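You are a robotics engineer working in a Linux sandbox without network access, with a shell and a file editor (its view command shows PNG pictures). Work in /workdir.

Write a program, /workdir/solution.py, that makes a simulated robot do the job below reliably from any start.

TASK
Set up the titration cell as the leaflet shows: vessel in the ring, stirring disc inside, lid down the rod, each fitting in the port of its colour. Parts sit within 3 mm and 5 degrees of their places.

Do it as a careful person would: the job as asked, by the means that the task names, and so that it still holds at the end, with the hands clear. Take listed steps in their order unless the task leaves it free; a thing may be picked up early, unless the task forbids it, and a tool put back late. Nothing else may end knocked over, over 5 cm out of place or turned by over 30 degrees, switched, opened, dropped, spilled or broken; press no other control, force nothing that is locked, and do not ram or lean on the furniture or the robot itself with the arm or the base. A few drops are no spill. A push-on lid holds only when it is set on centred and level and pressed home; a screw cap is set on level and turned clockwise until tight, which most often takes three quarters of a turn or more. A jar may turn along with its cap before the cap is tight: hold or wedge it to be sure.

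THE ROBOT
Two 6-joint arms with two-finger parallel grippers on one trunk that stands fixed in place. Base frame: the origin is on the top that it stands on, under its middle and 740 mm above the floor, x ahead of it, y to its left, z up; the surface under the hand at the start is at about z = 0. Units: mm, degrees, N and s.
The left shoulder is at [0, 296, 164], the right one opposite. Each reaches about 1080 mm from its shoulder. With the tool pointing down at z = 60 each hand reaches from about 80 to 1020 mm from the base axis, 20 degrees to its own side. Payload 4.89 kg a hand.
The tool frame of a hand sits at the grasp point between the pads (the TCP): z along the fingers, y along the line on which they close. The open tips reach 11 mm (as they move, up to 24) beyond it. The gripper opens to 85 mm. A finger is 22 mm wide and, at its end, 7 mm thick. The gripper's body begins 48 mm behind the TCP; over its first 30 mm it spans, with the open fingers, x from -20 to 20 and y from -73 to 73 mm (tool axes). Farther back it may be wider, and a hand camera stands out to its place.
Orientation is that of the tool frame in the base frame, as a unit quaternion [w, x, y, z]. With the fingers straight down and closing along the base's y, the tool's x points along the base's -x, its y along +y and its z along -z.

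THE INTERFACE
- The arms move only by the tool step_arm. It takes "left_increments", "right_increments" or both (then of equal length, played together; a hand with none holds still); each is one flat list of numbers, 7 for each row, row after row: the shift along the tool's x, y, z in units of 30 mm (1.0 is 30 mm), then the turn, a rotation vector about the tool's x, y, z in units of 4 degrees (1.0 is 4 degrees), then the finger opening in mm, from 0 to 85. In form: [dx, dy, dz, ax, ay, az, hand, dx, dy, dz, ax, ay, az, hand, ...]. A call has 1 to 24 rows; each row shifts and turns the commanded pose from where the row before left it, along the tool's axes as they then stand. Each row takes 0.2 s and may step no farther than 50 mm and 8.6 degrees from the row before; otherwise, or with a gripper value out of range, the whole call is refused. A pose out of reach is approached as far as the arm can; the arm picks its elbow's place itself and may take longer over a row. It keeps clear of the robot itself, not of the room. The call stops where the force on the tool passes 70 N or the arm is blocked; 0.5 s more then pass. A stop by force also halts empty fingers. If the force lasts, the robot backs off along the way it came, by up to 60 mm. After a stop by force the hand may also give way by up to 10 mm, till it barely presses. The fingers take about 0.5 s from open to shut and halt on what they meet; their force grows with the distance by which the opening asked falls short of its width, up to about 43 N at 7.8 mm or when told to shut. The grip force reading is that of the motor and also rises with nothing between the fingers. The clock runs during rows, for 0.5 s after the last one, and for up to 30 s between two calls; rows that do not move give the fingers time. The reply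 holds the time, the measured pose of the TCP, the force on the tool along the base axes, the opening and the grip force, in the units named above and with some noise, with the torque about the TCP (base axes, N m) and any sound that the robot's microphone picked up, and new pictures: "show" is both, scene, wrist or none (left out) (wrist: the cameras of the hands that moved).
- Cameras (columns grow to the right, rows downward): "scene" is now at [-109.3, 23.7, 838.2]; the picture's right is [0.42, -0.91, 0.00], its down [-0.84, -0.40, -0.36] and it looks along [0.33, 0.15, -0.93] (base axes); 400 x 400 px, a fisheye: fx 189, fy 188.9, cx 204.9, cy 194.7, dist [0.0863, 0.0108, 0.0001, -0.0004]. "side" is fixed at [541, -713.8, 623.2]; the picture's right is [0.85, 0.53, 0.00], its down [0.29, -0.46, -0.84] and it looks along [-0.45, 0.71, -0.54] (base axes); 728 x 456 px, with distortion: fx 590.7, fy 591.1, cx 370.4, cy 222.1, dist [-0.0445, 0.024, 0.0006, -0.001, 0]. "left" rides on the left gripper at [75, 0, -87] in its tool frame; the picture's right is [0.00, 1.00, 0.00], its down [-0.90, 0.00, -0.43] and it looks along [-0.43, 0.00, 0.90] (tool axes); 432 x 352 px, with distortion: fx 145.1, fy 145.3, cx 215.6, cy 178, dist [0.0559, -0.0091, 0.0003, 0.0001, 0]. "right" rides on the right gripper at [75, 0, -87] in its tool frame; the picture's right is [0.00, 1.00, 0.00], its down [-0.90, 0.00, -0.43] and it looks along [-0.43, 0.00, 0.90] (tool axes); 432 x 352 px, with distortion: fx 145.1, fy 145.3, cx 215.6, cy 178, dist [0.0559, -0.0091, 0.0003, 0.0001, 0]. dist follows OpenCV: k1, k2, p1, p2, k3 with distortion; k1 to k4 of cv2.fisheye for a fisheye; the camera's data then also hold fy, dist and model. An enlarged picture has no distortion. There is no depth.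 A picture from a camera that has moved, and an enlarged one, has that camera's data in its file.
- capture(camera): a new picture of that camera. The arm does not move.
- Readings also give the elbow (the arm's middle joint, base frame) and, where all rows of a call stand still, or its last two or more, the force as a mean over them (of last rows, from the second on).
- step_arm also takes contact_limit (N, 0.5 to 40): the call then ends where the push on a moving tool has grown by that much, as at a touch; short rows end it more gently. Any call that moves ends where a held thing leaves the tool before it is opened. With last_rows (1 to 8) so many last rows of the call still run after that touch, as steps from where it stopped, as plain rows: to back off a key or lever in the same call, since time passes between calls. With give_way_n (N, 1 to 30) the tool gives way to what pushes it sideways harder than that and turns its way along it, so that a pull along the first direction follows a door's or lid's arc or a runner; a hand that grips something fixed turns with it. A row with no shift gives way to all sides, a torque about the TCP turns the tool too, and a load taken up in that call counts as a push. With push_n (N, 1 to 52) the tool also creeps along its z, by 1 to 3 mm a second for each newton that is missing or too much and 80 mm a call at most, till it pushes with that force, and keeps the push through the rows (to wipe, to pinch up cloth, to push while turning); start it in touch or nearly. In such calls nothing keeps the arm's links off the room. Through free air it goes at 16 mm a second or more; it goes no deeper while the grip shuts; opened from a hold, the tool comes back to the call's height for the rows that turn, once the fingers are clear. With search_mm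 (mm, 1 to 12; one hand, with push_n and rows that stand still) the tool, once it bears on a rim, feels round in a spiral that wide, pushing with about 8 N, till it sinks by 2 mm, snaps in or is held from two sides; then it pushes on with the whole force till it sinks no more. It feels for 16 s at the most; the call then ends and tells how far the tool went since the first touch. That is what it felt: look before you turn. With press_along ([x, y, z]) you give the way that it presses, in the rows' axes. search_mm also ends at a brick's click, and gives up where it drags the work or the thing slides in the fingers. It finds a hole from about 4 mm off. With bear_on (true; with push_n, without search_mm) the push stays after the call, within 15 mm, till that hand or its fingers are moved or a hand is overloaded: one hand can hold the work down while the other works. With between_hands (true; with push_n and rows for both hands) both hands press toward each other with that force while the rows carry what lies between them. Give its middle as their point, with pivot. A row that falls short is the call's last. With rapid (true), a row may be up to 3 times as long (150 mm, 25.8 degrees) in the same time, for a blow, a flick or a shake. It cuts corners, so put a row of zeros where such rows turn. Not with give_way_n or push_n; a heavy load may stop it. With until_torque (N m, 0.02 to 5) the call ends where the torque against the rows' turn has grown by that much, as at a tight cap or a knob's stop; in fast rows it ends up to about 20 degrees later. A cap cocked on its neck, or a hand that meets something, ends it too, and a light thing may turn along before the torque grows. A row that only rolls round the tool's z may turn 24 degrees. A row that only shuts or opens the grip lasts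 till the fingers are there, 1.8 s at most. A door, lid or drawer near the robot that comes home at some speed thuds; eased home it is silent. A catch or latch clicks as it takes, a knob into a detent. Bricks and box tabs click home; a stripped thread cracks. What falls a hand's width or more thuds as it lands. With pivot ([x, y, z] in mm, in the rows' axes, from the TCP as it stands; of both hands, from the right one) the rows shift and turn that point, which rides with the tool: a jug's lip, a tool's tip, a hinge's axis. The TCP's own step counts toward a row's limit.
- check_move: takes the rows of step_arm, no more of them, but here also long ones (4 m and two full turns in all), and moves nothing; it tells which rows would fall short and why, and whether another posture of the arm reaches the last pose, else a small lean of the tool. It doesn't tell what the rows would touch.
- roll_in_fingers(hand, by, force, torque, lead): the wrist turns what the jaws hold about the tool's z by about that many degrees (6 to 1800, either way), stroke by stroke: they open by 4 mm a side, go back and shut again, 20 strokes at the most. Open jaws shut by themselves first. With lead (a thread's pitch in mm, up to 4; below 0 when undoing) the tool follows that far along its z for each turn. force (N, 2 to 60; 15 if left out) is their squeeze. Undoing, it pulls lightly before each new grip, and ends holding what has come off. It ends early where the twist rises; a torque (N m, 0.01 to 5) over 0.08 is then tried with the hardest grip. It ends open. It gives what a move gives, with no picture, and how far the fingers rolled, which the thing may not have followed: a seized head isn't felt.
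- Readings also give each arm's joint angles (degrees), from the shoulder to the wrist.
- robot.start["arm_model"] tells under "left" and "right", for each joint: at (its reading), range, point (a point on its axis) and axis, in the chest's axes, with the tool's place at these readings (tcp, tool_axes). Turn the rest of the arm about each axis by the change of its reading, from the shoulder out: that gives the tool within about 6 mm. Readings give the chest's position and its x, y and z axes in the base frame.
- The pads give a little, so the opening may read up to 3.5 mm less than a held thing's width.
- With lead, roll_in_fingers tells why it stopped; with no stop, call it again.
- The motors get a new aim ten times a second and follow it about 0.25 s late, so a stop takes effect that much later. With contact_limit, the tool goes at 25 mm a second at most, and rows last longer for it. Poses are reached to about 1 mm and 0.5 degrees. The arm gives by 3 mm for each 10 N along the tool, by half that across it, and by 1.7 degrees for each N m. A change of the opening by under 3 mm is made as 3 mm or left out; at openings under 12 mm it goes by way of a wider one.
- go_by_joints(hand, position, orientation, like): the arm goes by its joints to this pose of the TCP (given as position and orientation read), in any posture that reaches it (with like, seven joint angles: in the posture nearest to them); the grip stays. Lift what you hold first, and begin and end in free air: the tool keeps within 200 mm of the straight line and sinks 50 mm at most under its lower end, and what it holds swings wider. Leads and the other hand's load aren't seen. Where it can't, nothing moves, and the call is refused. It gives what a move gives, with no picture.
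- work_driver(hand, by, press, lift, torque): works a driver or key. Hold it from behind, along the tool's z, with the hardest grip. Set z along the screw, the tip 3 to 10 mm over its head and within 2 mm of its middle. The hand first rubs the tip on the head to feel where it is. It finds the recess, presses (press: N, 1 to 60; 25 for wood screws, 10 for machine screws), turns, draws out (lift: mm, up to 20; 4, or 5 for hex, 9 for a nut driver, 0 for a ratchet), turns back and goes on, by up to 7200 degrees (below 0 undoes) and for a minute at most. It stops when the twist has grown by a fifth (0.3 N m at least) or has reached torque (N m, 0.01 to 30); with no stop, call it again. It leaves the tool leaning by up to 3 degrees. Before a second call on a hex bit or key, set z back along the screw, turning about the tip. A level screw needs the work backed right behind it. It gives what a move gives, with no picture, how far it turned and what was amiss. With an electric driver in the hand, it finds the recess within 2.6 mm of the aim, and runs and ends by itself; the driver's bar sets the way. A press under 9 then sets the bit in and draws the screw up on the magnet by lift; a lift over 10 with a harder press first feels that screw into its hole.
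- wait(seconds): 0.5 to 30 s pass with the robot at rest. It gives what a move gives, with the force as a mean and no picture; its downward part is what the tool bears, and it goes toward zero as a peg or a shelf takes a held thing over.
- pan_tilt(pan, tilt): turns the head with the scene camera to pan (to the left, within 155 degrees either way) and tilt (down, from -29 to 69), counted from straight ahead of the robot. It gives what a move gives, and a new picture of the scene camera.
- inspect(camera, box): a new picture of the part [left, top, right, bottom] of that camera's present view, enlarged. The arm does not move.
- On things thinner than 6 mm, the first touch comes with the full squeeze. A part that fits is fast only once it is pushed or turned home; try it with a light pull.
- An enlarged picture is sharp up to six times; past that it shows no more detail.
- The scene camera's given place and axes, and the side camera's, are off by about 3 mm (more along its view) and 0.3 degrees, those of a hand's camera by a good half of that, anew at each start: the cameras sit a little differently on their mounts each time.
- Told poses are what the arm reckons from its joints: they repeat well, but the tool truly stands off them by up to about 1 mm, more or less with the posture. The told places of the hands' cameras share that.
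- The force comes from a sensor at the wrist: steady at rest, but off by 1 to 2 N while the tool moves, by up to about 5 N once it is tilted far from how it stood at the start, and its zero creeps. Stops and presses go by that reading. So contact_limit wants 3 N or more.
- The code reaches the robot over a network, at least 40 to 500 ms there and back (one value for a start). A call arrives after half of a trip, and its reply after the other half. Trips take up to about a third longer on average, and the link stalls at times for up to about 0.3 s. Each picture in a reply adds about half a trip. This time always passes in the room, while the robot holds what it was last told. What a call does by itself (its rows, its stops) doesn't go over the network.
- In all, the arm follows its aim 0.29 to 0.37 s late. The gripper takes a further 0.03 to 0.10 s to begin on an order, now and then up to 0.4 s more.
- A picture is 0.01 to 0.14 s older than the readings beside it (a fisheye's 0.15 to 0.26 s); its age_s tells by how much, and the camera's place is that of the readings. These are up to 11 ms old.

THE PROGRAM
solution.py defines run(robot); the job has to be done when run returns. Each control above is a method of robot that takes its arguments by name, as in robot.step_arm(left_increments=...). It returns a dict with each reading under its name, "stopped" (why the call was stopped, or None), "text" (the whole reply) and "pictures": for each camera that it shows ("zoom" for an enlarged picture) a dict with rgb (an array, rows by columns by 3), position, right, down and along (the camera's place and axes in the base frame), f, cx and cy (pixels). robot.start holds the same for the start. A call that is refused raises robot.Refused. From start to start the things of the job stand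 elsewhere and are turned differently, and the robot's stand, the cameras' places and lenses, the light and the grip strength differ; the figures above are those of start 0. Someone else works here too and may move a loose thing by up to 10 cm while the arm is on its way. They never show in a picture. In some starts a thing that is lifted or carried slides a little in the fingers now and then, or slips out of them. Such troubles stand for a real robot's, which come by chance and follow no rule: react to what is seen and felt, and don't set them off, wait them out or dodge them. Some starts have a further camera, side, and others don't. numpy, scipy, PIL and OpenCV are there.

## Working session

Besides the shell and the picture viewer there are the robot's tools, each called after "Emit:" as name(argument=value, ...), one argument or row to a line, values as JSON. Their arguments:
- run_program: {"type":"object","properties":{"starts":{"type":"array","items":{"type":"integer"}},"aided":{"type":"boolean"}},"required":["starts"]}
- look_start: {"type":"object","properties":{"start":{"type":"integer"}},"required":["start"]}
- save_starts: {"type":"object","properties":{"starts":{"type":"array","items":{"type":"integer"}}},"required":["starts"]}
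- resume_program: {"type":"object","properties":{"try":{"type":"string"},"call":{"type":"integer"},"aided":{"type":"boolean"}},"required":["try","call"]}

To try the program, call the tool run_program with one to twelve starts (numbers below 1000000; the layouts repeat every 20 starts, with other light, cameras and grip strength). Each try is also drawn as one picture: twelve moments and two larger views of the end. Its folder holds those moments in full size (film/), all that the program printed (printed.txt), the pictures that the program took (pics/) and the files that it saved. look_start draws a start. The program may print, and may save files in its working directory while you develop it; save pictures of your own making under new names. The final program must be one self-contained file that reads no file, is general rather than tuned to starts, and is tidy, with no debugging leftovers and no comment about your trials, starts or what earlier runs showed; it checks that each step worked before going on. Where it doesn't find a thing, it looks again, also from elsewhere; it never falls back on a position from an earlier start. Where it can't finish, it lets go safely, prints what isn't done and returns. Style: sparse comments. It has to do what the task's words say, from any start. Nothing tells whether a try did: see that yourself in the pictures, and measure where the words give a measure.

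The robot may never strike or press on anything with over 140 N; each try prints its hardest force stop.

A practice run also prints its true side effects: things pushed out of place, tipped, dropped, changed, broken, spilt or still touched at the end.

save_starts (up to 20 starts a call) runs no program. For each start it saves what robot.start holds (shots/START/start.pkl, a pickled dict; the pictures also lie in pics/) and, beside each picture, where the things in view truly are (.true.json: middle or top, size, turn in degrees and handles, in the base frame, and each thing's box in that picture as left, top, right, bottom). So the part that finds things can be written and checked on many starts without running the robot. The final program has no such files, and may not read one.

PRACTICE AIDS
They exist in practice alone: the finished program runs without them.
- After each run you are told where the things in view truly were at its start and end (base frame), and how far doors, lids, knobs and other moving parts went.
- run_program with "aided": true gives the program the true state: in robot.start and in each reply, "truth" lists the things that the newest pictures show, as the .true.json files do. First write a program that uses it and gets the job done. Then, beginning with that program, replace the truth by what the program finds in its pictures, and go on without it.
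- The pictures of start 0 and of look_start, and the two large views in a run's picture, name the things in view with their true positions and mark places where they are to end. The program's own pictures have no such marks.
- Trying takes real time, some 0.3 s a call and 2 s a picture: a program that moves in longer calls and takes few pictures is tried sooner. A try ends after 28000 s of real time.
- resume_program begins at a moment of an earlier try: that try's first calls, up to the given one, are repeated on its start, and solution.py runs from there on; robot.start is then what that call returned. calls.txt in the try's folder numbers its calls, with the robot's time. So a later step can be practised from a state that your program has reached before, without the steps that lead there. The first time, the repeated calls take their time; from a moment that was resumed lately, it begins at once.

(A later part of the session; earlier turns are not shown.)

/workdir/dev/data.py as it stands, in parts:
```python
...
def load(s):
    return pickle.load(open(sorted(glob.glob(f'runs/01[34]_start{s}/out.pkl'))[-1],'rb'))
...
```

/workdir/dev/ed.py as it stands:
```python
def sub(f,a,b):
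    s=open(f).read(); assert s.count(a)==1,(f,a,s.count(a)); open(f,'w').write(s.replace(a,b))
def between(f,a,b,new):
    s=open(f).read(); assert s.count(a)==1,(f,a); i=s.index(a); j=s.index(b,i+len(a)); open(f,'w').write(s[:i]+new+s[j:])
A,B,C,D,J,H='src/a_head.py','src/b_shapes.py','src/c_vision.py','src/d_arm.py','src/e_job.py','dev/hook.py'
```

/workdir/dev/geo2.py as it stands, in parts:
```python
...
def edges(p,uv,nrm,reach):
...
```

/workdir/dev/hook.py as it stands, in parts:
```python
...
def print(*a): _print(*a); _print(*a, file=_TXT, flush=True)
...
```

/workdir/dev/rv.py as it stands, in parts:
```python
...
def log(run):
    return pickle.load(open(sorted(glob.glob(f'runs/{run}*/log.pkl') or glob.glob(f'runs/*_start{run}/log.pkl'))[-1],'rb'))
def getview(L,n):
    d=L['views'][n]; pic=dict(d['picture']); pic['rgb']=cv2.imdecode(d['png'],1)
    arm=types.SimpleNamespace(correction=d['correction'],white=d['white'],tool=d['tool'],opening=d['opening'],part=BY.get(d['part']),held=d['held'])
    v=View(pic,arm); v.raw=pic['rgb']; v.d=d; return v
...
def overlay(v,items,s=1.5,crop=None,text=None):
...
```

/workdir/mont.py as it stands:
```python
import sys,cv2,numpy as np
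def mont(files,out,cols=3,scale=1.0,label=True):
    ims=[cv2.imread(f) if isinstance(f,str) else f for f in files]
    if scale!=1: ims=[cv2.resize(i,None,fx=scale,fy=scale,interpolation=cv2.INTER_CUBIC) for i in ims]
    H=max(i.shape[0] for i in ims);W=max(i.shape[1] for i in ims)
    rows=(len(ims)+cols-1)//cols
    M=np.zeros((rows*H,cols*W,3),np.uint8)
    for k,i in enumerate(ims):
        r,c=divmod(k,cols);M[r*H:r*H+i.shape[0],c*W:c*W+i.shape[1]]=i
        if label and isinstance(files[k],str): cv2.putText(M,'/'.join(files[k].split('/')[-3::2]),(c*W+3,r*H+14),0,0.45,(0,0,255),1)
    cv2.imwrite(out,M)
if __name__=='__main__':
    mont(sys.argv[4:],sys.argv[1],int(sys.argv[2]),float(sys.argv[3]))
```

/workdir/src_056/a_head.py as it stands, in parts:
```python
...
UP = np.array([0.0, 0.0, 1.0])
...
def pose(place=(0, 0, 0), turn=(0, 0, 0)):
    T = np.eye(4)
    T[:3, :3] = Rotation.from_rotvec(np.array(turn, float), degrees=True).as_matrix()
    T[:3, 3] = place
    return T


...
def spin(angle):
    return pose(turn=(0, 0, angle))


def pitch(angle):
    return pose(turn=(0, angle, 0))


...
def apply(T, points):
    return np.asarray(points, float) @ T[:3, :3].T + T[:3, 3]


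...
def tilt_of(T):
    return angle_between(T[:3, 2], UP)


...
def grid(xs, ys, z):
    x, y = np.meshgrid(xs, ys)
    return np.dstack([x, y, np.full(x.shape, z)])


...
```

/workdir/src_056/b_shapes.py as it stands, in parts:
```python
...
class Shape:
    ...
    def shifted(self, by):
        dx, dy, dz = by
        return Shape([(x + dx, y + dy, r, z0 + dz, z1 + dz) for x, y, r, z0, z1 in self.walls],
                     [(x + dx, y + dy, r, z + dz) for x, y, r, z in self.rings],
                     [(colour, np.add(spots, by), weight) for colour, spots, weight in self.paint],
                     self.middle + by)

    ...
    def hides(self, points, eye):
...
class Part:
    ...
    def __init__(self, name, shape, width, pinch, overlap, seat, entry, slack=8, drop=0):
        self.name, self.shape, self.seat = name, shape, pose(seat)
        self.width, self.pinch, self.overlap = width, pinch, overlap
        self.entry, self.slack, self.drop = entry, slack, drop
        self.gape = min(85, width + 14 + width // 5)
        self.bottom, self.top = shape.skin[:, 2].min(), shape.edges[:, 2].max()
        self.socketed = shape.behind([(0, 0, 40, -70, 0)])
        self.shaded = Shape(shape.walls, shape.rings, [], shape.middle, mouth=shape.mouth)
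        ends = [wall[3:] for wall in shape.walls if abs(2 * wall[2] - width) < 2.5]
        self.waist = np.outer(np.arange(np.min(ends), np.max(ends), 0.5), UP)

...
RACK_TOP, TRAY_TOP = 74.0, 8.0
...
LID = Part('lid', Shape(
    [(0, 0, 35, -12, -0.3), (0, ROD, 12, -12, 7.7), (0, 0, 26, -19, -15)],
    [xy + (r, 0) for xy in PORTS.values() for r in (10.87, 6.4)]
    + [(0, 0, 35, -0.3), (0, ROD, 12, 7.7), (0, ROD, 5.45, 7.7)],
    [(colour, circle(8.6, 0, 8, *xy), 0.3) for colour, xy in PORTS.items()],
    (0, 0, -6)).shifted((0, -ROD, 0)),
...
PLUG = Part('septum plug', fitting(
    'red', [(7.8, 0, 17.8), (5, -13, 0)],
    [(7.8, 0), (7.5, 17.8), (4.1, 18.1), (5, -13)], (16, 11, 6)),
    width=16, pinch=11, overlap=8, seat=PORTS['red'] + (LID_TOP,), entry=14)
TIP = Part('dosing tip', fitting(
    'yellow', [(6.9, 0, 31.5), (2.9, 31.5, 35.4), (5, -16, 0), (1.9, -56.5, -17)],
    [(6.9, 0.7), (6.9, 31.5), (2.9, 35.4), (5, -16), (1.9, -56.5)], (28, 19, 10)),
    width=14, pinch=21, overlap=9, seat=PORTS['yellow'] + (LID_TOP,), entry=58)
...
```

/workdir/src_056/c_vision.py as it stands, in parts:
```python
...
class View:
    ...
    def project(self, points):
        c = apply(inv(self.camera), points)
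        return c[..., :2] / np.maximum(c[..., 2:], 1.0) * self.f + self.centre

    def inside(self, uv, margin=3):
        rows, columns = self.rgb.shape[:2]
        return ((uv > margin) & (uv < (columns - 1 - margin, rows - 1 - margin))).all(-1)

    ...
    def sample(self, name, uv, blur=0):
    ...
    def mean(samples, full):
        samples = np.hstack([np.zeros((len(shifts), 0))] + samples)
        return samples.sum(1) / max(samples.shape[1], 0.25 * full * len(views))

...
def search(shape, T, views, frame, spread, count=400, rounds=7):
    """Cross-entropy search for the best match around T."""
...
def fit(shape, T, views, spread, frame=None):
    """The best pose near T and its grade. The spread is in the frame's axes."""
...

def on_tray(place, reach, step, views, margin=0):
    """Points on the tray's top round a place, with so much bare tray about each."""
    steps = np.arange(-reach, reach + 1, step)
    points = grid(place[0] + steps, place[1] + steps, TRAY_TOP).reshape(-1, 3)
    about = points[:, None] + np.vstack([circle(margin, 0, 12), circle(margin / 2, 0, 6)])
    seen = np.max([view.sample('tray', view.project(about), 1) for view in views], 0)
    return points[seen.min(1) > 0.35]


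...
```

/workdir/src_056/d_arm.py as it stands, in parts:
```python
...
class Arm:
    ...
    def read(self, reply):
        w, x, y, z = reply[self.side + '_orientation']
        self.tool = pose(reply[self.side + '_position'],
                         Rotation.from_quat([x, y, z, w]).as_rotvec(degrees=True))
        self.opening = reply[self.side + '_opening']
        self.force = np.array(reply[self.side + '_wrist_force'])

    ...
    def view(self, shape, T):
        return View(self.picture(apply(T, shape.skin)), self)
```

```bash
cd /workdir && for s in 64 65; do echo == $s; awk '/DROPPING/{f=1} f' runs/057_start$s/log.txt | head -70 | cut -c1-200; done
```

```text
== 64
[164   245] DROPPING septum plug [ 332.5 -265.4  214. ]
[165   249] SOUND heard: thud
[165   249]       truth septum plug HAND [ 204.5 -144.7  205.6] -101.0 90
[166   251]       truth septum plug base [ 258. -283.    8.] -101.0 90
[166   251] release 33 -> 32.9 (0.0s)
septum plug: it slipped out of the fingers
[170   254]   fit#171 find_cell v[53, 54] g0.86 at [305.1  -9.3   0. ] tilt 0.0 hd 110.3 moved [ 0.2 -0.2  0. ]
[170   254] offset_from_seat septum plug [  0.2   2.7 -10.6   0.9  -1.1   0. ] g0.51 #173 (0.3s)
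[174   260]       truth titration vessel base [307.  -9.  86.] 69.0 0
[175   261]       truth cell lid base [285. -16. 132.] 110.0 0
[182   269]   fit#174 find_cell v[55, 56] g0.85 at [304.6  -9.2   0. ] tilt 0.0 hd 110.4 moved [-0.6  0.1  0. ]
[182   269] offset_from_seat septum plug [  0.2   2.5 -10.9   0.6  -1.6  -0. ] g0.52 #176 (0.3s)
[186   273]   fit#177 locate v[57, 58] g0.89 at [ 365.8 -188.    74.2] tilt 0.5 hd -0.0 moved [0.5 0.4 0.3]
[186   273] locate dosing tip [ 366.  -188.    74.2    0.     0.     0. ] g0.89 #177 (0.1s)
[187   273] plan_grasp dosing tip tray 430 bite 17.5 tool [ 366.  -188.   110.2] tilt 0 lean 0 roll -28 swing -17/88 (1.4s)
[190   279]   fit#178 pick v[59] g0.90 at [ 366.5 -188.8   75. ] tilt 0.5 hd 0.0 moved [ 0.7 -0.9  0.7]
[190   279]   fit#179 pick v[57, 58, 59] g0.76 at [ 366.9 -188.4   73.9] tilt 0.0 hd 0.0 moved [ 0.9 -0.4 -0.3]
[193   285] take dosing tip opening 13.6 held [   0.1    0.    35.9   68.9 -166.3    0. ] (0.0s)
[194   288]       truth dosing tip HAND [ 0.1 -0.6 48.8] -113.0 0
[197   290]   fit#180 sight_load v[60] g0.64 at [ 366.3 -189.   231.4] tilt 0.2 hd -0.0 moved [-0.5  0.  -0.2  0.   0.2 -0. ]
[197   290]   fit#181 sight_load v[60] g0.66 at [ 366.5 -188.8  230.9] tilt 0.7 hd -0.0 moved [-0.1  0.  -0.7  0.   0.7 -0. ]
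[197   290]   fit#182 sight_load v[60] g0.67 at [ 365.9 -189.4  232.1] tilt 0.4 hd -0.0 moved [-1.   0.   0.5  0.   0.4 -0. ]
[197   290] DROPPING dosing tip [ 366.8 -188.5  267.5]
[198   294] SOUND heard: thud
[198   294]       truth dosing tip HAND [ 11.5  -6.1 213.7] -143.0 90
[199   296]       truth dosing tip base [287. -69.  53.] -143.0 90
[199   296] release 30 -> 29.9 (0.0s)
dosing tip: it slipped out of the fingers
[203   299]   fit#183 find_cell v[61, 62] g0.69 at [304.8  -9.1   0. ] tilt 0.0 hd 110.4 moved [0.2 0.1 0. ]
[203   299] offset_from_seat dosing tip None g0.18 #185 (0.3s)
[207   304]   fit#186 locate v[63, 64] g0.03 at [ 367.  -188.2   74.1] tilt 0.5 hd -0.0 moved [0.1 0.3 0.2]
[215   311] scan dosing tip False [ 348.3 -226.6   72.8] g0.48 [260.8 -49.2  73.6] g0.12 (0.5s)
[215   311] scan platinum electrode False [ 315.7 -304.    74.3] g0.82 (0.2s)
[215   311] scan drying tube False [ 348.9 -226.8   74.3] g0.75 (0.4s)
[219   316]   fit#198 locate v[69, 70] g0.26 at [ 348.5 -227.    72.3] tilt 1.1 hd 0.0 moved [ 0.2 -0.6 -0.5]
[223   321]   fit#199 locate v[71, 72] g0.11 at [262.8 -50.8  72.4] tilt 1.6 hd 0.0 moved [ 1.7 -2.1 -1.3]
[223   321] scan dosing tip True [ 498.9 -155.8   25.5] g0.26 [494.2  41.4   9.6] g0.19 (2.2s)
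[227   327]   fit#206 locate v[73, 74] g0.16 at [ 503.  -147.6   34.1] tilt 138.6 hd 45.0 moved [2.4 4.6 3.3]
[231   332]   fit#207 locate v[75, 76] g0.18 at [495.   45.6  18.6] tilt 84.7 hd 78.6 moved [-1.   4.7  9.4]
[243   344] scan dosing tip False [ 348.  -226.9   72.7] g0.53 [253.3 -28.4  74. ] g0.12 (0.8s)
[247   349]   fit#214 locate v[83, 84] g0.23 at [ 348.5 -226.9   72.3] tilt 0.3 hd 0.0 moved [ 0.3 -0.1 -0.5]
[251   354]   fit#215 locate v[85, 86] g0.03 at [260.4 -32.2  75.2] tilt 0.1 hd -0.0 moved [ 7.2 -3.8  1.2]
[251   354] scan dosing tip True [  64.7 -558.8   10.5] g0.16 (2.0s)
[255   362]   fit#222 locate v[87, 88] g0.06 at [  77.9 -563.6    4.7] tilt 82.4 hd -178.4 moved [12.9 -2.9 -1. ]
[256   364] SHORT right hand out of reach, approached as far as the arm can: row 4 (row 4: the arm would meet the robot's body; short by 6.0 mm and 0.0 degrees)
[257   365] SHORT right hand out of reach, approached as far as the arm can: row 1 (row 1: the arm would meet the robot's body; short by 29.0 mm and 0.0 degrees)
dosing tip: the right arm did not get where it was going
[258   366] SHORT right hand out of reach, approached as far as the arm can: row 1 (row 1: the arm would meet the robot's body; short by 38.0 mm and 0.0 degrees)
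[259   367] SHORT right hand out of reach, approached as far as the arm can: row 1 (row 1: the arm would meet the robot's body; short by 39.0 mm and 0.0 degrees)
dosing tip: the right arm did not get where it was going
[260   368] SHORT right hand out of reach, approached as far as the arm can: row 1 (row 1: the arm would meet the robot's body; short by 39.0 mm and 0.0 degrees)
[261   368] SHORT right hand out of reach, approached as far as the arm can: row 1 (row 1: the arm would meet the robot's body; short by 39.0 mm and 0.0 degrees)
dosing tip: the right arm did not get where it was going
[262   369] SHORT right hand out of reach, approached as far as the arm can: row 1 (row 1: the arm would meet the robot's body; short by 39.0 mm and 0.0 degrees)
[263   370] SHORT right hand out of reach, approached as far as the arm can: row 1 (row 1: the arm would meet the robot's body; short by 39.0 mm and 0.0 degrees)
dosing tip: the right arm did not get where it was going
[264   371] SHORT right hand out of reach, approached as far as the arm can: row 1 (row 1: the arm would meet the robot's body; short by 39.0 mm and 0.0 degrees)
[265   372] SHORT right hand out of reach, approached as far as the arm can: row 1 (row 1: the arm would meet the robot's body; short by 39.0 mm and 0.0 degrees)
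dosing tip: the right arm did not get where it was going
[266   373] SHORT right hand out of reach, approached as far as the arm can: row 1 (row 1: the arm would meet the robot's body; short by 39.0 mm and 0.0 degrees)
[267   374] SHORT right hand out of reach, approached as far as the arm can: row 1 (row 1: the arm would meet the robot's body; short by 39.0 mm and 0.0 degrees)
dosing tip: the right arm did not get where it was going
[268   375] SHORT right hand out of reach, approached as far as the arm can: row 1 (row 1: the arm would meet the robot's body; short by 39.0 mm and 0.0 degrees)
[269   375] SHORT right hand out of reach, approached as far as the arm can: row 1 (row 1: the arm would meet the robot's body; short by 39.0 mm and 0.0 degrees)
dosing tip: the right arm did not get where it was going
[270   376] SHORT right hand out of reach, approached as far as the arm can: row 1 (row 1: the arm would meet the robot's body; short by 39.0 mm and 0.0 degrees)
[271   377] SHORT right hand out of reach, approached as far as the arm can: row 1 (row 1: the arm would meet the robot's body; short by 39.0 mm and 0.0 degrees)
dosing tip: the right arm did not get where it was going
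[272   378] SHORT right hand out of reach, approached as far as the arm can: row 1 (row 1: the arm would meet the robot's body; short by 39.0 mm and 0.0 degrees)
[273   379] SHORT right hand out of reach, approached as far as the arm can: row 1 (row 1: the arm would meet the robot's body; short by 39.0 mm and 0.0 degrees)
== 65
[166   248] DROPPING septum plug [363.3 105.6 215.3]
[167   251] SOUND heard: thud
[167   251]       truth septum plug HAND [-12.3  80.5 198.8] -80.0 180
[168   253]       truth septum plug base [398.  82.  16.] -80.0 180
[168   253] release 33 -> 32.9 (0.0s)
septum plug: it slipped out of the fingers
[172   256]   fit#166 find_cell v[54, 55] g0.88 at [358.4  24.2   0. ] tilt 0.0 hd 67.5 moved [-0.3 -0.1  0. ]
[172   256] offset_from_seat septum plug [  2.4  -1.1 -12.6  -3.1  -2.5   0.1] g0.40 #168 (0.3s)
[184   271]   fit#169 find_cell v[56, 57] g0.88 at [358.7  23.8   0. ] tilt 0.0 hd 67.6 moved [ 0.3 -0.4  0. ]
[184   271] offset_from_seat septum plug [ -1.5   2.  -10.8   0.6  -0.8  -0. ] g0.41 #171 (0.3s)
[188   276]   fit#172 locate v[58, 59] g0.70 at [ 286.3 -186.6   73.9] tilt 0.2 hd -0.0 moved [ 1.   0.8 -0.5]
[188   276] locate dosing tip [ 286.4 -186.6   73.9    0.     0.     0. ] g0.70 #172 (0.1s)
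[189   276] plan_grasp dosing tip tray 261 bite 17.5 tool [ 286.4 -186.6  109.9] tilt 0 lean 0 roll -53 swing -22/88 (0.9s)
[192   282]   fit#173 pick v[60] g0.81 at [ 284.9 -186.3   74.2] tilt 0.2 hd 0.0 moved [-1.6  0.3  0.3]
[192   282]   fit#174 pick v[58, 59, 60] g0.48 at [ 284.8 -186.2   74.2] tilt 0.0 hd -0.0 moved [-1.6  0.4  0.3]
[195   288] take dosing tip opening 13.9 held [   0.2    0.    36.1  109.4 -142.8    0.2] (0.0s)
[196   290]       truth dosing tip HAND [-1.2  0.9 49.2] -82.0 1
[199   293]   fit#175 sight_load v[61] g0.54 at [ 285.5 -186.5  231.2] tilt 0.0 hd 0.0 moved [0.2 0.  0.1 0.  0.  0. ]
[199   293]   fit#176 sight_load v[61] g0.53 at [ 285.5 -186.7  231.4] tilt 0.2 hd 0.0 moved [0.1 0.  0.3 0.  0.2 0. ]
[199   293]   fit#177 sight_load v[61] g0.53 at [ 285.6 -186.2  230.4] tilt 1.6 hd 0.0 moved [ 1.2  0.  -0.7  0.   1.6  0. ]
[203   297]   fit#178 find_cell v[62, 63] g0.73 at [359.   23.8   0. ] tilt 0.0 hd 67.7 moved [ 0.4  0.1 -0. ]
[204   297] DROPPING dosing tip [434.3  52.4 267.5]
[205   301] SOUND heard: thud
[205   301]       truth septum plug base [404.  79.  16.] -78.0 180
[205   301]       truth dosing tip HAND [-51.6   0.8 234.6] -166.0 129
[206   303]       truth dosing tip base [394.  80.  33.] -166.0 129
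[206   303] release 30 -> 30.0 (0.0s)
dosing tip: it slipped out of the fingers
[210   306]   fit#179 find_cell v[64, 65] g0.66 at [358.7  23.9   0. ] tilt 0.0 hd 67.8 moved [-0.3  0.1 -0. ]
[210   306] offset_from_seat dosing tip None g0.24 #181 (0.3s)
[214   310]   fit#182 locate v[66, 67] g0.05 at [ 287.6 -186.3   74. ] tilt 0.9 hd 0.0 moved [ 3.  -0.  -0.2]
[222   318] scan dosing tip False  (0.2s)
[222   318] scan platinum electrode False [ 303.8 -312.5   74.3] g0.75 (0.2s)
[222   318] scan drying tube False [ 291.9 -229.1   74.3] g0.68 (0.3s)
[222   318] scan dosing tip True [398.9  91.2   9.2] g0.16 (1.2s)
[226   325]   fit#196 locate v[72, 73] g0.27 at [397.4  87.7  11.6] tilt 75.8 hd 133.2 moved [3.1 1.  5.5]
[238   337] scan dosing tip False [ 291.2 -229.1   73.2] g0.37 (0.3s)
[242   342]   fit#199 locate v[80, 81] g0.14 at [ 291.6 -228.7   72.2] tilt 1.0 hd 0.0 moved [ 0.3  0.4 -1. ]
[242   342] scan dosing tip True [397.4  90.1  11.7] g0.18 (1.6s)
[247   350]   fit#206 locate v[82, 83] g0.31 at [395.9  91.8   3.5] tilt 79.0 hd 126.9 moved [-0.3  2.3 -3.8]
[260   364] scan dosing tip False  (0.3s)
[260   364] scan dosing tip True [391.5  87.6  25.2] g0.28 [548.  133.2   3.7] g0.23 (2.2s)
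[264   370]   fit#215 locate v[90, 91] g0.59 at [392.7  88.7  25.3] tilt 128.3 hd 116.8 moved [0.9 1.4 0.7]
[264   370] locate dosing tip [ 392.7   88.7   25.3 -119.7  -46.    -0. ] g0.59 #215 (7.2s)
dosing tip: there is no way to take hold of it
[268   376]   fit#216 find_cell v[92, 93] g0.68 at [358.9  24.1  -0. ] tilt 0.0 hd 67.6 moved [ 0.1  0.2 -0. ]
[268   376] offset_from_seat dosing tip None g0.21 #218 (0.3s)
[273   384]   fit#219 locate v[94, 95] g0.55 at [391.3  88.1  23.7] tilt 123.6 hd -0.3 moved [-1.6  0.1 -0.6]
[273   384] locate dosing tip [ 391.3   88.1   23.7 -115.6  -44.    -0. ] g0.55 #219 (0.1s)
dosing tip: there is no way to take hold of it
[277   387]   fit#220 find_cell v[96, 97] g0.68 at [358.5  24.4  -0. ] tilt 0.0 hd 67.7 moved [-0.3  0.2  0. ]
[277   387] offset_from_seat dosing tip None g0.27 #222 (0.3s)
[281   392]   fit#223 locate v[98, 99] g0.54 at [391.   89.4  24.9] tilt 128.4 hd 0.3 moved [-0.1  0.5  0.1]
[281   392] locate dosing tip [ 391.    89.4   24.9 -119.9  -46.    -0. ] g0.54 #223 (0.1s)
dosing tip: there is no way to take hold of it
[285   396]   fit#224 find_cell v[100, 101] g0.68 at [358.4  24.4  -0. ] tilt 0.0 hd 67.7 moved [-0.1  0.1  0. ]
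[285   396] offset_from_seat dosing tip None g0.27 #226 (0.3s)
[289   400]   fit#227 locate v[102, 103] g0.55 at [391.5  87.9  22.5] tilt 123.0 hd -0.3 moved [ 0.3 -0.6 -1.1]
[289   400] locate dosing tip [ 391.5   87.9   22.5 -114.9  -43.8   -0. ] g0.55 #227 (0.1s)
dosing tip: there is no way to take hold of it
[293   404]   fit#228 find_cell v[104, 105] g0.68 at [358.6  24.2  -0. ] tilt 0.0 hd 67.7 moved [ 0.2 -0.2  0. ]
[293   404] offset_from_seat dosing tip None g0.27 #230 (0.3s)
[297   409]   fit#231 locate v[106, 107] g0.56 at [390.9  89.4  25.1] tilt 128.3 hd 0.1 moved [-0.4  0.7  1.4]
[297   409] locate dosing tip [ 390.9   89.4   25.1 -119.8  -45.8   -0. ] g0.56 #231 (0.1s)
dosing tip: there is no way to take hold of it
[301   412]   fit#232 find_cell v[108, 109] g0.68 at [358.7  24.4   0. ] tilt 0.0 hd 67.7 moved [0.  0.1 0. ]
[301   412] offset_from_seat dosing tip None g0.27 #234 (0.3s)
[305   417]   fit#235 locate v[110, 111] g0.54 at [391.4  88.1  23.2] tilt 123.0 hd -0.2 moved [ 0.3 -0.5 -0.7]
[305   417] locate dosing tip [ 391.4   88.1   23.2 -115.   -43.6   -0. ] g0.54 #235 (0.1s)
dosing tip: there is no way to take hold of it
```

View /workdir/runs/057_start64/film.png

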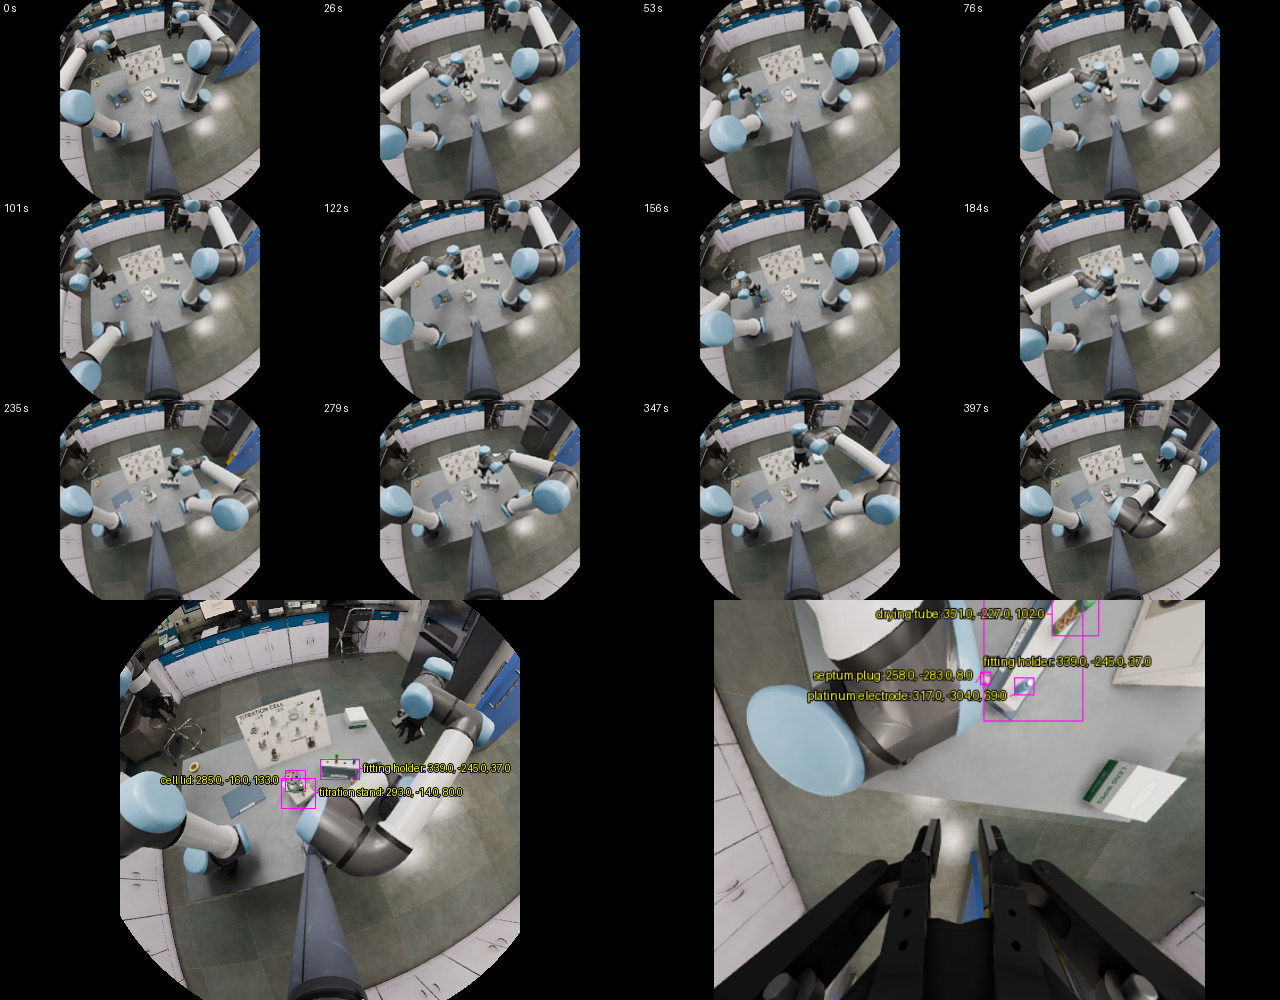

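```bash
cd /workdir && for d in runs/02[0-7]* runs/030* runs/031* runs/039* runs/044* runs/056*; do f=$d/log.txt; [ -f $f ] || f=$d/printed.txt; python - "$f" <<'EOF'
import sys,re
L=open(sys.argv[1]).read().split('\n')
out=[]
last={}
for l in L:
    m=re.search(r'truth (.*) HAND \[(.*)\] (\S+) (\S+)',l)
    if m:
        v=[float(x) for x in m.group(2).split()]
        n=m.group(1)
        if n in last:
            d=sum((a-b)**2 for a,b in zip(v,last[n]))**.5
            if d>2.2: out.append(f'{l[:11]}{n[:8]} T{d:.1f}')
        last[n]=v
    m=re.search(r'truth (.*) base',l)
    if m: last.pop(m.group(1),None)
    if ' take ' in l: cur=l.split('take ')[1].split(' opening')[0]
fits=[l for l in L if ' sight_load ' in l]
for a,b,c in zip(fits[0::3],fits[1::3],fits[2::3]):
    g=[float(re.search(r' g(-?[\d.]+)',x).group(1)) for x in (a,b,c)]
    if max(g[1:])>g[0]+0.12: 
        x=(b,c)[g[2]>g[1]+.15]; out.append(f'{x[:11]} V{g} {x.split("moved")[1]}')
print(sys.argv[1].split('/')[1], len(fits)//3, '; '.join(out)[:420])
EOF
done
```

```text
020_start18 6 [110   191]cell lid T123.8; [151   257]cell lid T6.6; [156   274] V[0.31, 0.65, 0.78]  [ -0.4   0.    2.5  -0.  -15.9  -0. ]
021_start2 14 [246   462]cell lid T2.3
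022_start18 9 [134   214] V[0.43, 0.41, 0.62]  [ 0.3 -0.   0.4  0.  -0.  -0. ]
022_start2 9 [ 42    82] V[0.53, 0.6, 0.71]  [ 3.   0.  -2.9  0.   2.1  0. ]; [111   197] V[0.73, 0.47, 0.89]  [-0.5  0.  -0.2  0.   0.1  0. ]; [217   368] V[0.48, 0.56, 0.67]  [ 1.1 -0.  -1.4 -0.   3.2  0. ]
023_start0 0 
023_start1 0 
023_start11 0 
023_start14 0 
023_start17 0 
023_start9 0 
024_start11 0 
025_start0 2 
025_start1 14 
025_start11 2 
025_start9 14 [115   194]cell lid T3.6; [281   447]drying t T2.6; [112   186] V[0.61, 0.88, 0.88]  [-0.5  0.  -0.4 -0.  -0.1  1. ]; [120   197] V[0.58, 0.88, 0.88]  [ 0.3  0.  -0.2  0.  -5.3  0.8]; [288   454] V[0.4, 0.54, 0.57]  [ 0.3  0.  -3.4  0.  -0.2  0. ]
026_start0 0 
027_start0 2 
027_start11 5 
027_start14 10 [ 80   124]stirring T173.5
030_start0 15 
030_start11 15 [145   244] V[0.57, 0.64, 0.7]  [-0.1 -0.   0.2 -0.   0.  -0.9]
030_start14 16 [157   245]cell lid T3.9; [198   301]cell lid T3.4; [186   284] V[0.67, 0.84, 0.84]  [-0.1  0.  -0.4 -0.  -4.1 -0.4]
031_start42 14 [112   174] V[0.5, 0.88, 0.88]  [-0.6  0.  -0.9  0.   0.2  1.2]
031_start43 14 
031_start47 15 
031_start48 17 
031_start55 17 
031_start56 14 
031_start57 14 [ 78   158] V[0.37, 0.43, 0.54]  [-0.3 -0.  -5.3  0.  -0.   0. ]
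031_start58 14 [137   258] V[0.31, 0.8, 0.79]  [ 0.2 -0.   0.2  0.   5.1 -0.7]
039_start42 14 [ 49    75]titratio T2.2; [295   459]drying t T2.6
039_start43 14 
039_start48 15 [164   272] V[0.61, 0.84, 0.84]  [-1.5 -0.  -0.5 -0.   5.8  0. ]
039_start55 18 [127   200]titratio T6.1; [142   227] V[0.51, 0.62, 0.69]  [-0.3  0.  -3.8 -0.   6.5  0. ]; [207   321] V[0.53, 0.69, 0.69]  [ 0.1 -0.   0.5  0.  -0.1  1.1]
044_start60 15 
044_start61 14 
044_start63 14 
044_start69 14 [113   209] V[0.48, 0.87, 0.87]  [ 0.2 -0.   0.5  0.   0.1 -1.2]
044_start71 15 
044_start74 15 [147   232] V[0.41, 0.85, 0.85]  [-0.2 -0.   1.1  0.   0.2  1.3]
056_start62 14 [ 51   107] V[0.52, 0.65, 0.72]  [ 0.4  0.  -6.6  0.   1.2  0. ]
056_start64 14 
056_start65 14 
056_start66 14 
056_start67 14 
056_start68 14 
```

```bash
cd /workdir && cat dev/rv.py; grep -h plan_grasp runs/0{30,31,39,44,56}*/log.txt | sed -E 's/.*plan_grasp ([a-z ]+) tray.*swing (.*) \(.*/\1 \2/' | awk '{split($NF,a,"/"); if (a[1]>25) print}' | sort | uniq -c; python - <<'EOF'
import pickle
L=pickle.load(open('runs/057_start64/log.pkl','rb'))
for i,v in enumerate(L['views']):
    if i>=53: print(i, v['caller'][-2:], v['tool'][:3,3].round(), round(v['picture']['f']), v['call'])
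EOF
```

```text
"""Replay helpers: rv.py RUN fit-numbers... draws overlays"""
import sys,pickle,glob,types; sys.path.insert(0,'.')
from mont import mont
import numpy as np, cv2
np.set_printoptions(precision=2, suppress=True, linewidth=170)
exec(''.join(open(f).read() for f in sorted(glob.glob('src/*.py'))))
BY={p.name:p for p in PARTS}
def vec(T): return np.r_[T[:3,3],turn_of(T)]
def log(run):
    return pickle.load(open(sorted(glob.glob(f'runs/{run}*/log.pkl') or glob.glob(f'runs/*_start{run}/log.pkl'))[-1],'rb'))
def getview(L,n):
    d=L['views'][n]; pic=dict(d['picture']); pic['rgb']=cv2.imdecode(d['png'],1)
    arm=types.SimpleNamespace(correction=d['correction'],white=d['white'],tool=d['tool'],opening=d['opening'],part=BY.get(d['part']),held=d['held'])
    v=View(pic,arm); v.raw=pic['rgb']; v.d=d; return v
def getfit(L,k):
    f=dict(L['fits'][k]); f['shape']=Shape(*f['shape']); V=[getview(L,n) for n in f['views']]
    for v,l in zip(V,f['load']):
        if l: f['shape']=v.load[0]
    f['V']=V; return f
def overlay(v,items,s=1.5,crop=None,text=None):
    im=cv2.resize(v.raw[...,::-1],None,fx=s,fy=s,interpolation=cv2.INTER_CUBIC); U=[]
    for shape,T in items:
        P,_=v.outline(shape,T)
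        for u in (v.project(P)+.5)*s-.5: cv2.circle(im,(int(round(u[0])),int(round(u[1]))),1,(255,0,255),-1); U.append(u)
    if crop and len(U):
        U=np.array(U); c=(U.min(0)+U.max(0))/2; im=cv2.getRectSubPix(im,(crop,crop),tuple(c))
    if text: cv2.putText(im,text,(4,16),0,.55,(0,0,255),2)
    return im
if __name__=='__main__':
    ims=[]
    for a in sys.argv[1:]:
        run,ks=a.split(':'); L=log(run)
        for k in ks.split(','):
            if k[0]=='v': ims.append(overlay(getview(L,int(k[1:])),[],1.2,text=f'{run} {k}')); continue
            f=getfit(L,int(k))
            for v,n in list(zip(f['V'],f['views']))[-2:]: ims.append(overlay(v,[(f['shape'],f['T'])],1.2,text=f"{run} #{k} v{n} {f['who']} {f['g']:.2f}"))
    mont(ims,'v/a.png',min(4,len(ims)) if len(ims)!=6 else 3)
      2 platinum electrode 26/62
      1 platinum electrode 42/88
      1 septum plug 33/88
      1 stirring disc 31/88
      2 stirring disc 37/88
      3 vessel 26/88
53 ['look', 'view'] [302.  72. 198.] 324 168
54 ['look', 'view'] [386. -13. 199.] 321 170
55 ['look', 'view'] [305.  72. 198.] 319 180
56 ['look', 'view'] [386. -16. 198.] 319 182
57 ['look', 'view'] [ 342. -112.  329.] 868 184
58 ['look', 'view'] [ 388. -265.  330.] 868 186
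59 ['pick', 'view'] [ 367. -188.  156.] 749 190
60 ['sight_load', 'view'] [ 367. -188.  268.] 581 197
61 ['look', 'view'] [247.  48. 199.] 465 201
62 ['look', 'view'] [367.  44. 199.] 406 203
63 ['look', 'view'] [ 344. -112.  330.] 868 205
64 ['look', 'view'] [ 390. -265.  330.] 868 207
65 ['take_stock', 'survey'] [330.  10. 330.] 259 209
66 ['take_stock', 'survey'] [ 330. -110.  330.] 259 211
67 ['take_stock', 'survey'] [ 330. -230.  330.] 259 213
68 ['take_stock', 'survey'] [ 332. -342.  330.] 259 215
69 ['look', 'view'] [ 333. -148.  330.] 881 217
70 ['look', 'view'] [ 364. -305.  330.] 870 219
71 ['look', 'view'] [206.   9. 330.] 868 221
72 ['look', 'view'] [ 316. -108.  330.] 881 223
73 ['look', 'view'] [483. -67. 330.] 884 225
74 ['look', 'view'] [ 530. -220.  330.] 873 227
75 ['look', 'view'] [452. 122. 330.] 883 229
76 ['look', 'view'] [546.  -9. 330.] 874 231
77 ['part_guesses', 'survey'] [ 287. -332.  330.] 269 233
78 ['part_guesses', 'survey'] [ 260. -321.  330.] 260 235
79 ['part_guesses', 'survey'] [ 260. -190.  330.] 259 237
80 ['part_guesses', 'survey'] [260. -60. 330.] 259 239
81 ['part_guesses', 'survey'] [260.  70. 331.] 259 241
82 ['part_guesses', 'survey'] [260. 200. 330.] 259 243
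83 ['look', 'view'] [ 333. -148.  329.] 870 245
84 ['look', 'view'] [ 365. -305.  330.] 870 247
85 ['look', 'view'] [195.  27. 330.] 868 249
86 ['look', 'view'] [311. -84. 330.] 868 251
87 ['look', 'view'] [ 362. -565.  330.] 881 253
88 ['look', 'view'] [ 204. -587.  330.] 876 255grep: runs/030*/log.txt: No such file or directory
grep: runs/031*/log.txt: No such file or directory
```

```bash
cd /workdir && python dev/rv.py 057_start64:v65,v66,v67,v68,v79,v80 && grep -h plan_grasp runs/0{25,27,30,31}*/printed.txt | sed -E 's/.*plan_grasp ([a-z ]+) t.*swing (.*) \(.*/\1 \2/' | awk '{split($NF,a,"/"); if (a[1]+0>25) print}' | sort | uniq -c | cut -c1-150
```

```text
      1 platinum electrode 26/63
      1 platinum electrode 32/88
      1 platinum electrode 42/88
      1 septum plug 32/88
      1 stirring disc 31/88
      1 stirring disc 38/88
      2 vessel 26/88
```

View /workdir/v/a.png

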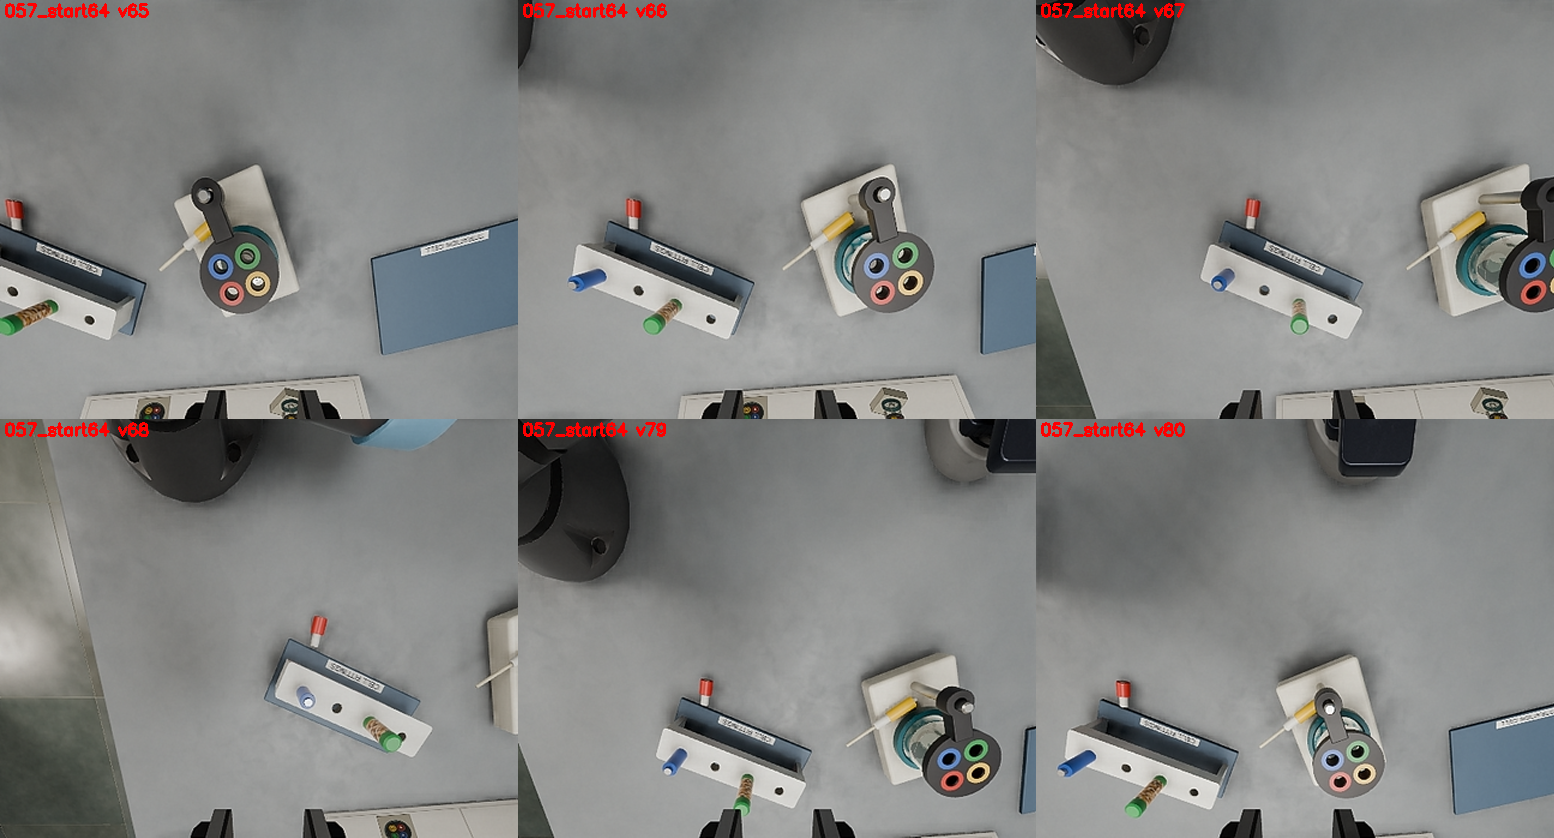

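```bash
cd /workdir && python - <<'EOF'
exec(open('dev/ed.py').read())
sub(B,"""        self.bottom, self.top = shape.skin[:, 2].min(), shape.edges[:, 2].max()
""","""        self.top, self.head = shape.edges[:, 2].max(), np.mean(shape.walls[0][3:]) * UP
""")
sub(C,'''def on_tray(''','''def coloured_spots(views, colour):
    """Places up to the rack's height that have this colour in the views; best first."""
    xs, ys = np.arange(100, 600, 3.0), np.arange(-600, 600, 3.0)
    places = np.vstack([grid(xs, ys, z) for z in np.arange(8, RACK_TOP + 12, 7.0)])
    pixels = [view.project(places) for view in views]
    shown = [view.inside(uv) for view, uv in zip(views, pixels)]
    total = sum(ok * view.sample(colour, uv, 3) for view, uv, ok in zip(views, pixels, shown))
    score, places = (total / (sum(shown) + 1)).ravel(), places.reshape(-1, 3)
    spots = []
    while score.max() > 0.1 and len(spots) < 3:
        spots.append(places[score.argmax()])
        score[norm(places[:, :2] - spots[-1][:2], axis=1) < 30] = 0
    return spots


def on_tray(''')
EOF
grep -n "\.bottom" src/*.py; cat > dev/t30.py <<'EOF'
import sys,time; sys.argv=sys.argv[:1]
exec(open('dev/rv.py').read().split("if __name__")[0])
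for run,sets in (('057_start64',[range(65,69),range(77,83)]),('057_start65',[range(68,72),range(74,80),range(84,90)])):
    L=log(run)
    for s in sets:
        print(run,[L['views'][n]['caller'][-1] for n in s][0],s)
        V=[getview(L,n) for n in s]
        for c in ('red','yellow','blue','green'):
            t=time.time(); print('  ',c,coloured_spots(V,c),round(time.time()-t,1))
EOF
python dev/t30.py
```

```text
057_start64 survey range(65, 69)
   red [array([ 250., -282.,    8.]), array([331.,  12.,  85.]), array([ 517., -144.,   29.])] 0.3
   yellow [array([271., -51.,  57.]), array([262., -21.,   8.]), array([499.,  51.,  15.])] 0.3
   blue [array([ 316., -303.,   85.]), array([ 277., -303.,    8.]), array([ 328., -333.,   29.])] 0.3
   green [array([295.,   6.,  85.]), array([ 367., -261.,   85.]), array([295.,  39.,  71.])] 0.3
057_start64 survey range(77, 83)
   red [array([ 250., -282.,    8.]), array([346.,   3.,  85.]), array([346., -45.,  85.])] 0.4
   yellow [array([265., -42.,  50.]), array([268., -12.,  15.]), array([ 349., -228.,   85.])] 0.4
   blue [array([ 316., -303.,   85.]), array([ 334., -174.,    8.]), array([ 280., -294.,   29.])] 0.3
   green [array([ 379., -207.,   85.]), array([ 406., -189.,   36.]), array([ 346., -228.,   71.])] 0.4
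057_start65 survey range(68, 72)
   red [array([385.,  39.,  85.]), array([388.,   9.,  85.]), array([400.,  66.,  50.])] 0.3
   yellow [array([ 520., -102.,   43.]), array([529., 117.,  29.]), array([364.,  84.,  78.])] 0.3
   blue [array([ 304., -312.,   85.]), array([ 250., -174.,    8.]), array([325., 183.,  29.])] 0.3
   green [array([370.,  57.,  85.]), array([382.,  99.,  36.]), array([ 295., -228.,   71.])] 0.3
057_start65 survey range(74, 80)
   red [array([400.,  30.,  85.]), array([400., -18.,  85.]), array([457.,  96.,   8.])] 0.4
   yellow [array([379., 102.,  22.]), array([ 289., -231.,   85.]), array([355.,  84.,  71.])] 0.3
   blue [array([ 304., -312.,   85.]), array([ 253., -195.,   15.]), array([349., 291.,  15.])] 0.4
   green [array([ 310., -210.,   78.]), array([ 334., -186.,    8.]), array([382.,  69.,  85.])] 0.4
057_start65 survey range(84, 90)
   red [array([535., -81.,  36.]), array([367.,  30.,  85.]), array([367., -18.,  85.])] 0.4
   yellow [array([382.,  99.,  36.]), array([535., -96.,  29.]), array([556., 111.,  57.])] 0.3
   blue [array([ 304., -312.,   85.]), array([295., 189.,  43.]), array([355., 189.,  22.])] 0.3
   green [array([ 586., -420.,   22.]), array([ 592., -450.,    8.]), array([ 574., -480.,   29.])] 0.3
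```

```bash
cd /workdir && python - <<'EOF'
exec(open('dev/ed.py').read())
between(C,'def coloured_spots(','def on_tray(','''def coloured_spots(views, colour, screen, T):
    """Places of this colour, up to the rack's height and not behind the screen at T; best first."""
    xs, ys = np.arange(100, 560, 3.0), np.arange(-560, 560, 3.0)
    places = np.vstack([grid(xs, ys, z) for z in np.arange(8, RACK_TOP + 12, 7.0)])
    samples = np.array([view.sample(colour, view.project(places), 3) for view in views])
    some = samples.max(0) > 0.2
    places, samples = places[some], samples[:, some]
    shown = np.array([view.inside(view.project(places))
                      & ~screen.hides(apply(inv(T), places), apply(inv(T), view.camera[:3, 3]))
                      for view in views])
    score = (shown * samples).sum(0) / (shown.sum(0) + 1)
    spots = []
    while score.max(initial=0) > 0.1 and len(spots) < 3:
        spots.append(places[score.argmax()])
        score[norm(places[:, :2] - spots[-1][:2], axis=1) < 30] = 0
    return spots


''')
EOF
cat > dev/t30.py <<'EOF'
import sys,time; sys.argv=sys.argv[:1]
exec(open('dev/rv.py').read().split("if __name__")[0])
for run,sets in (('057_start64',[range(65,69),range(77,83)]),('057_start65',[range(68,72),range(74,80),range(84,90)])):
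    L=log(run); cell=[f['T'] for f in L['fits'] if f['who']=='find_cell'][-1]; sh=LID.shape.shifted(LID.seat[:3,3])
    for s in sets:
        print(run,s)
        V=[getview(L,n) for n in s]
        for c in ('red','yellow'):
            t=time.time(); print('  ',c,np.array(coloured_spots(V,c,sh,cell)).tolist(),round(time.time()-t,1))
ATT=[spin(a)@pitch(t) for t in range(0,181,18) for a in np.arange(0,360,20/max(np.sin(np.radians(t)),.01))]
print(len(ATT))
ims=[]
for part,place,vs in ((TIP,(382,99,36),(90,91)),(TIP,(379,102,22),(82,83)),(TIP,(379,102,22),(72,73)),(PLUG,(400,82,12),(90,91))):
    V=[getview(L,n) for n in vs]; t=time.time()
    R=sorted([fit(part.shape,pose(place)@T@pose(-part.head),V,(4,4,8,8,8,8)) for T in ATT],key=lambda r:-r[1])
    print(part.name,round(time.time()-t,1),[(apply(T,part.head).round(1).tolist(),round(tilt_of(T)),round(g,2)) for T,g in R[:5]])
    ims+=[overlay(v,[(part.shape,R[0][0])],1.0) for v in V]
mont(ims,'v/a.png',4)
EOF
python dev/t30.py
```

```text
057_start64 range(65, 69)
   red [[250.0, -281.0, 8.0], [514.0, -143.0, 36.0], [250.0, -251.0, 57.0]] 0.2
   yellow [[271.0, -53.0, 57.0], [262.0, -23.0, 15.0], [499.0, 52.0, 15.0]] 0.2
057_start64 range(77, 83)
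   red [[250.0, -281.0, 8.0], [241.0, -251.0, 64.0]] 0.2
   yellow [[265.0, -41.0, 50.0], [268.0, -11.0, 15.0], [349.0, -227.0, 85.0]] 0.2
057_start65 range(68, 72)
   red [[535.0, -80.0, 22.0]] 0.1
   yellow [[382.0, 97.0, 22.0], [520.0, -101.0, 43.0], [358.0, 79.0, 85.0]] 0.1
057_start65 range(74, 80)
   red [[397.0, 73.0, 15.0], [364.0, 70.0, 78.0], [439.0, -50.0, 64.0]] 0.2
   yellow [[382.0, 100.0, 22.0], [289.0, -230.0, 85.0], [358.0, 82.0, 71.0]] 0.2
057_start65 range(84, 90)
   red [[535.0, -80.0, 36.0], [403.0, 82.0, 15.0], [559.0, 124.0, 57.0]] 0.2
   yellow [[385.0, 103.0, 22.0], [535.0, -98.0, 29.0], [556.0, 112.0, 57.0]] 0.2
120
dosing tip 7.3 [([388.3, 100.2, 15.7], 128, 0.59), ([388.3, 100.2, 15.7], 128, 0.59), ([388.3, 100.2, 15.8], 128, 0.59), ([388.2, 100.2, 16.0], 128, 0.59), ([388.2, 100.2, 16.0], 128, 0.59)]
dosing tip 7.4 [([386.5, 100.5, 14.5], 128, 0.56), ([386.5, 100.5, 14.4], 128, 0.56), ([386.5, 100.6, 14.4], 128, 0.56), ([386.5, 100.5, 14.3], 129, 0.56), ([386.5, 100.5, 14.3], 129, 0.56)]
dosing tip 7.3 [([388.2, 100.2, 16.4], 128, 0.6), ([388.2, 100.1, 16.3], 128, 0.6), ([388.1, 100.1, 16.9], 128, 0.6), ([388.1, 100.1, 16.6], 128, 0.6), ([388.1, 100.1, 16.6], 128, 0.59)]
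septum plug 5.4 [([406.1, 78.7, 8.9], 178, 0.27), ([407.0, 81.9, 0.9], 13, 0.24), ([406.2, 78.1, 22.1], 3, 0.24), ([406.1, 78.2, 22.2], 2, 0.23), ([406.0, 78.4, 8.9], 178, 0.23)]
```

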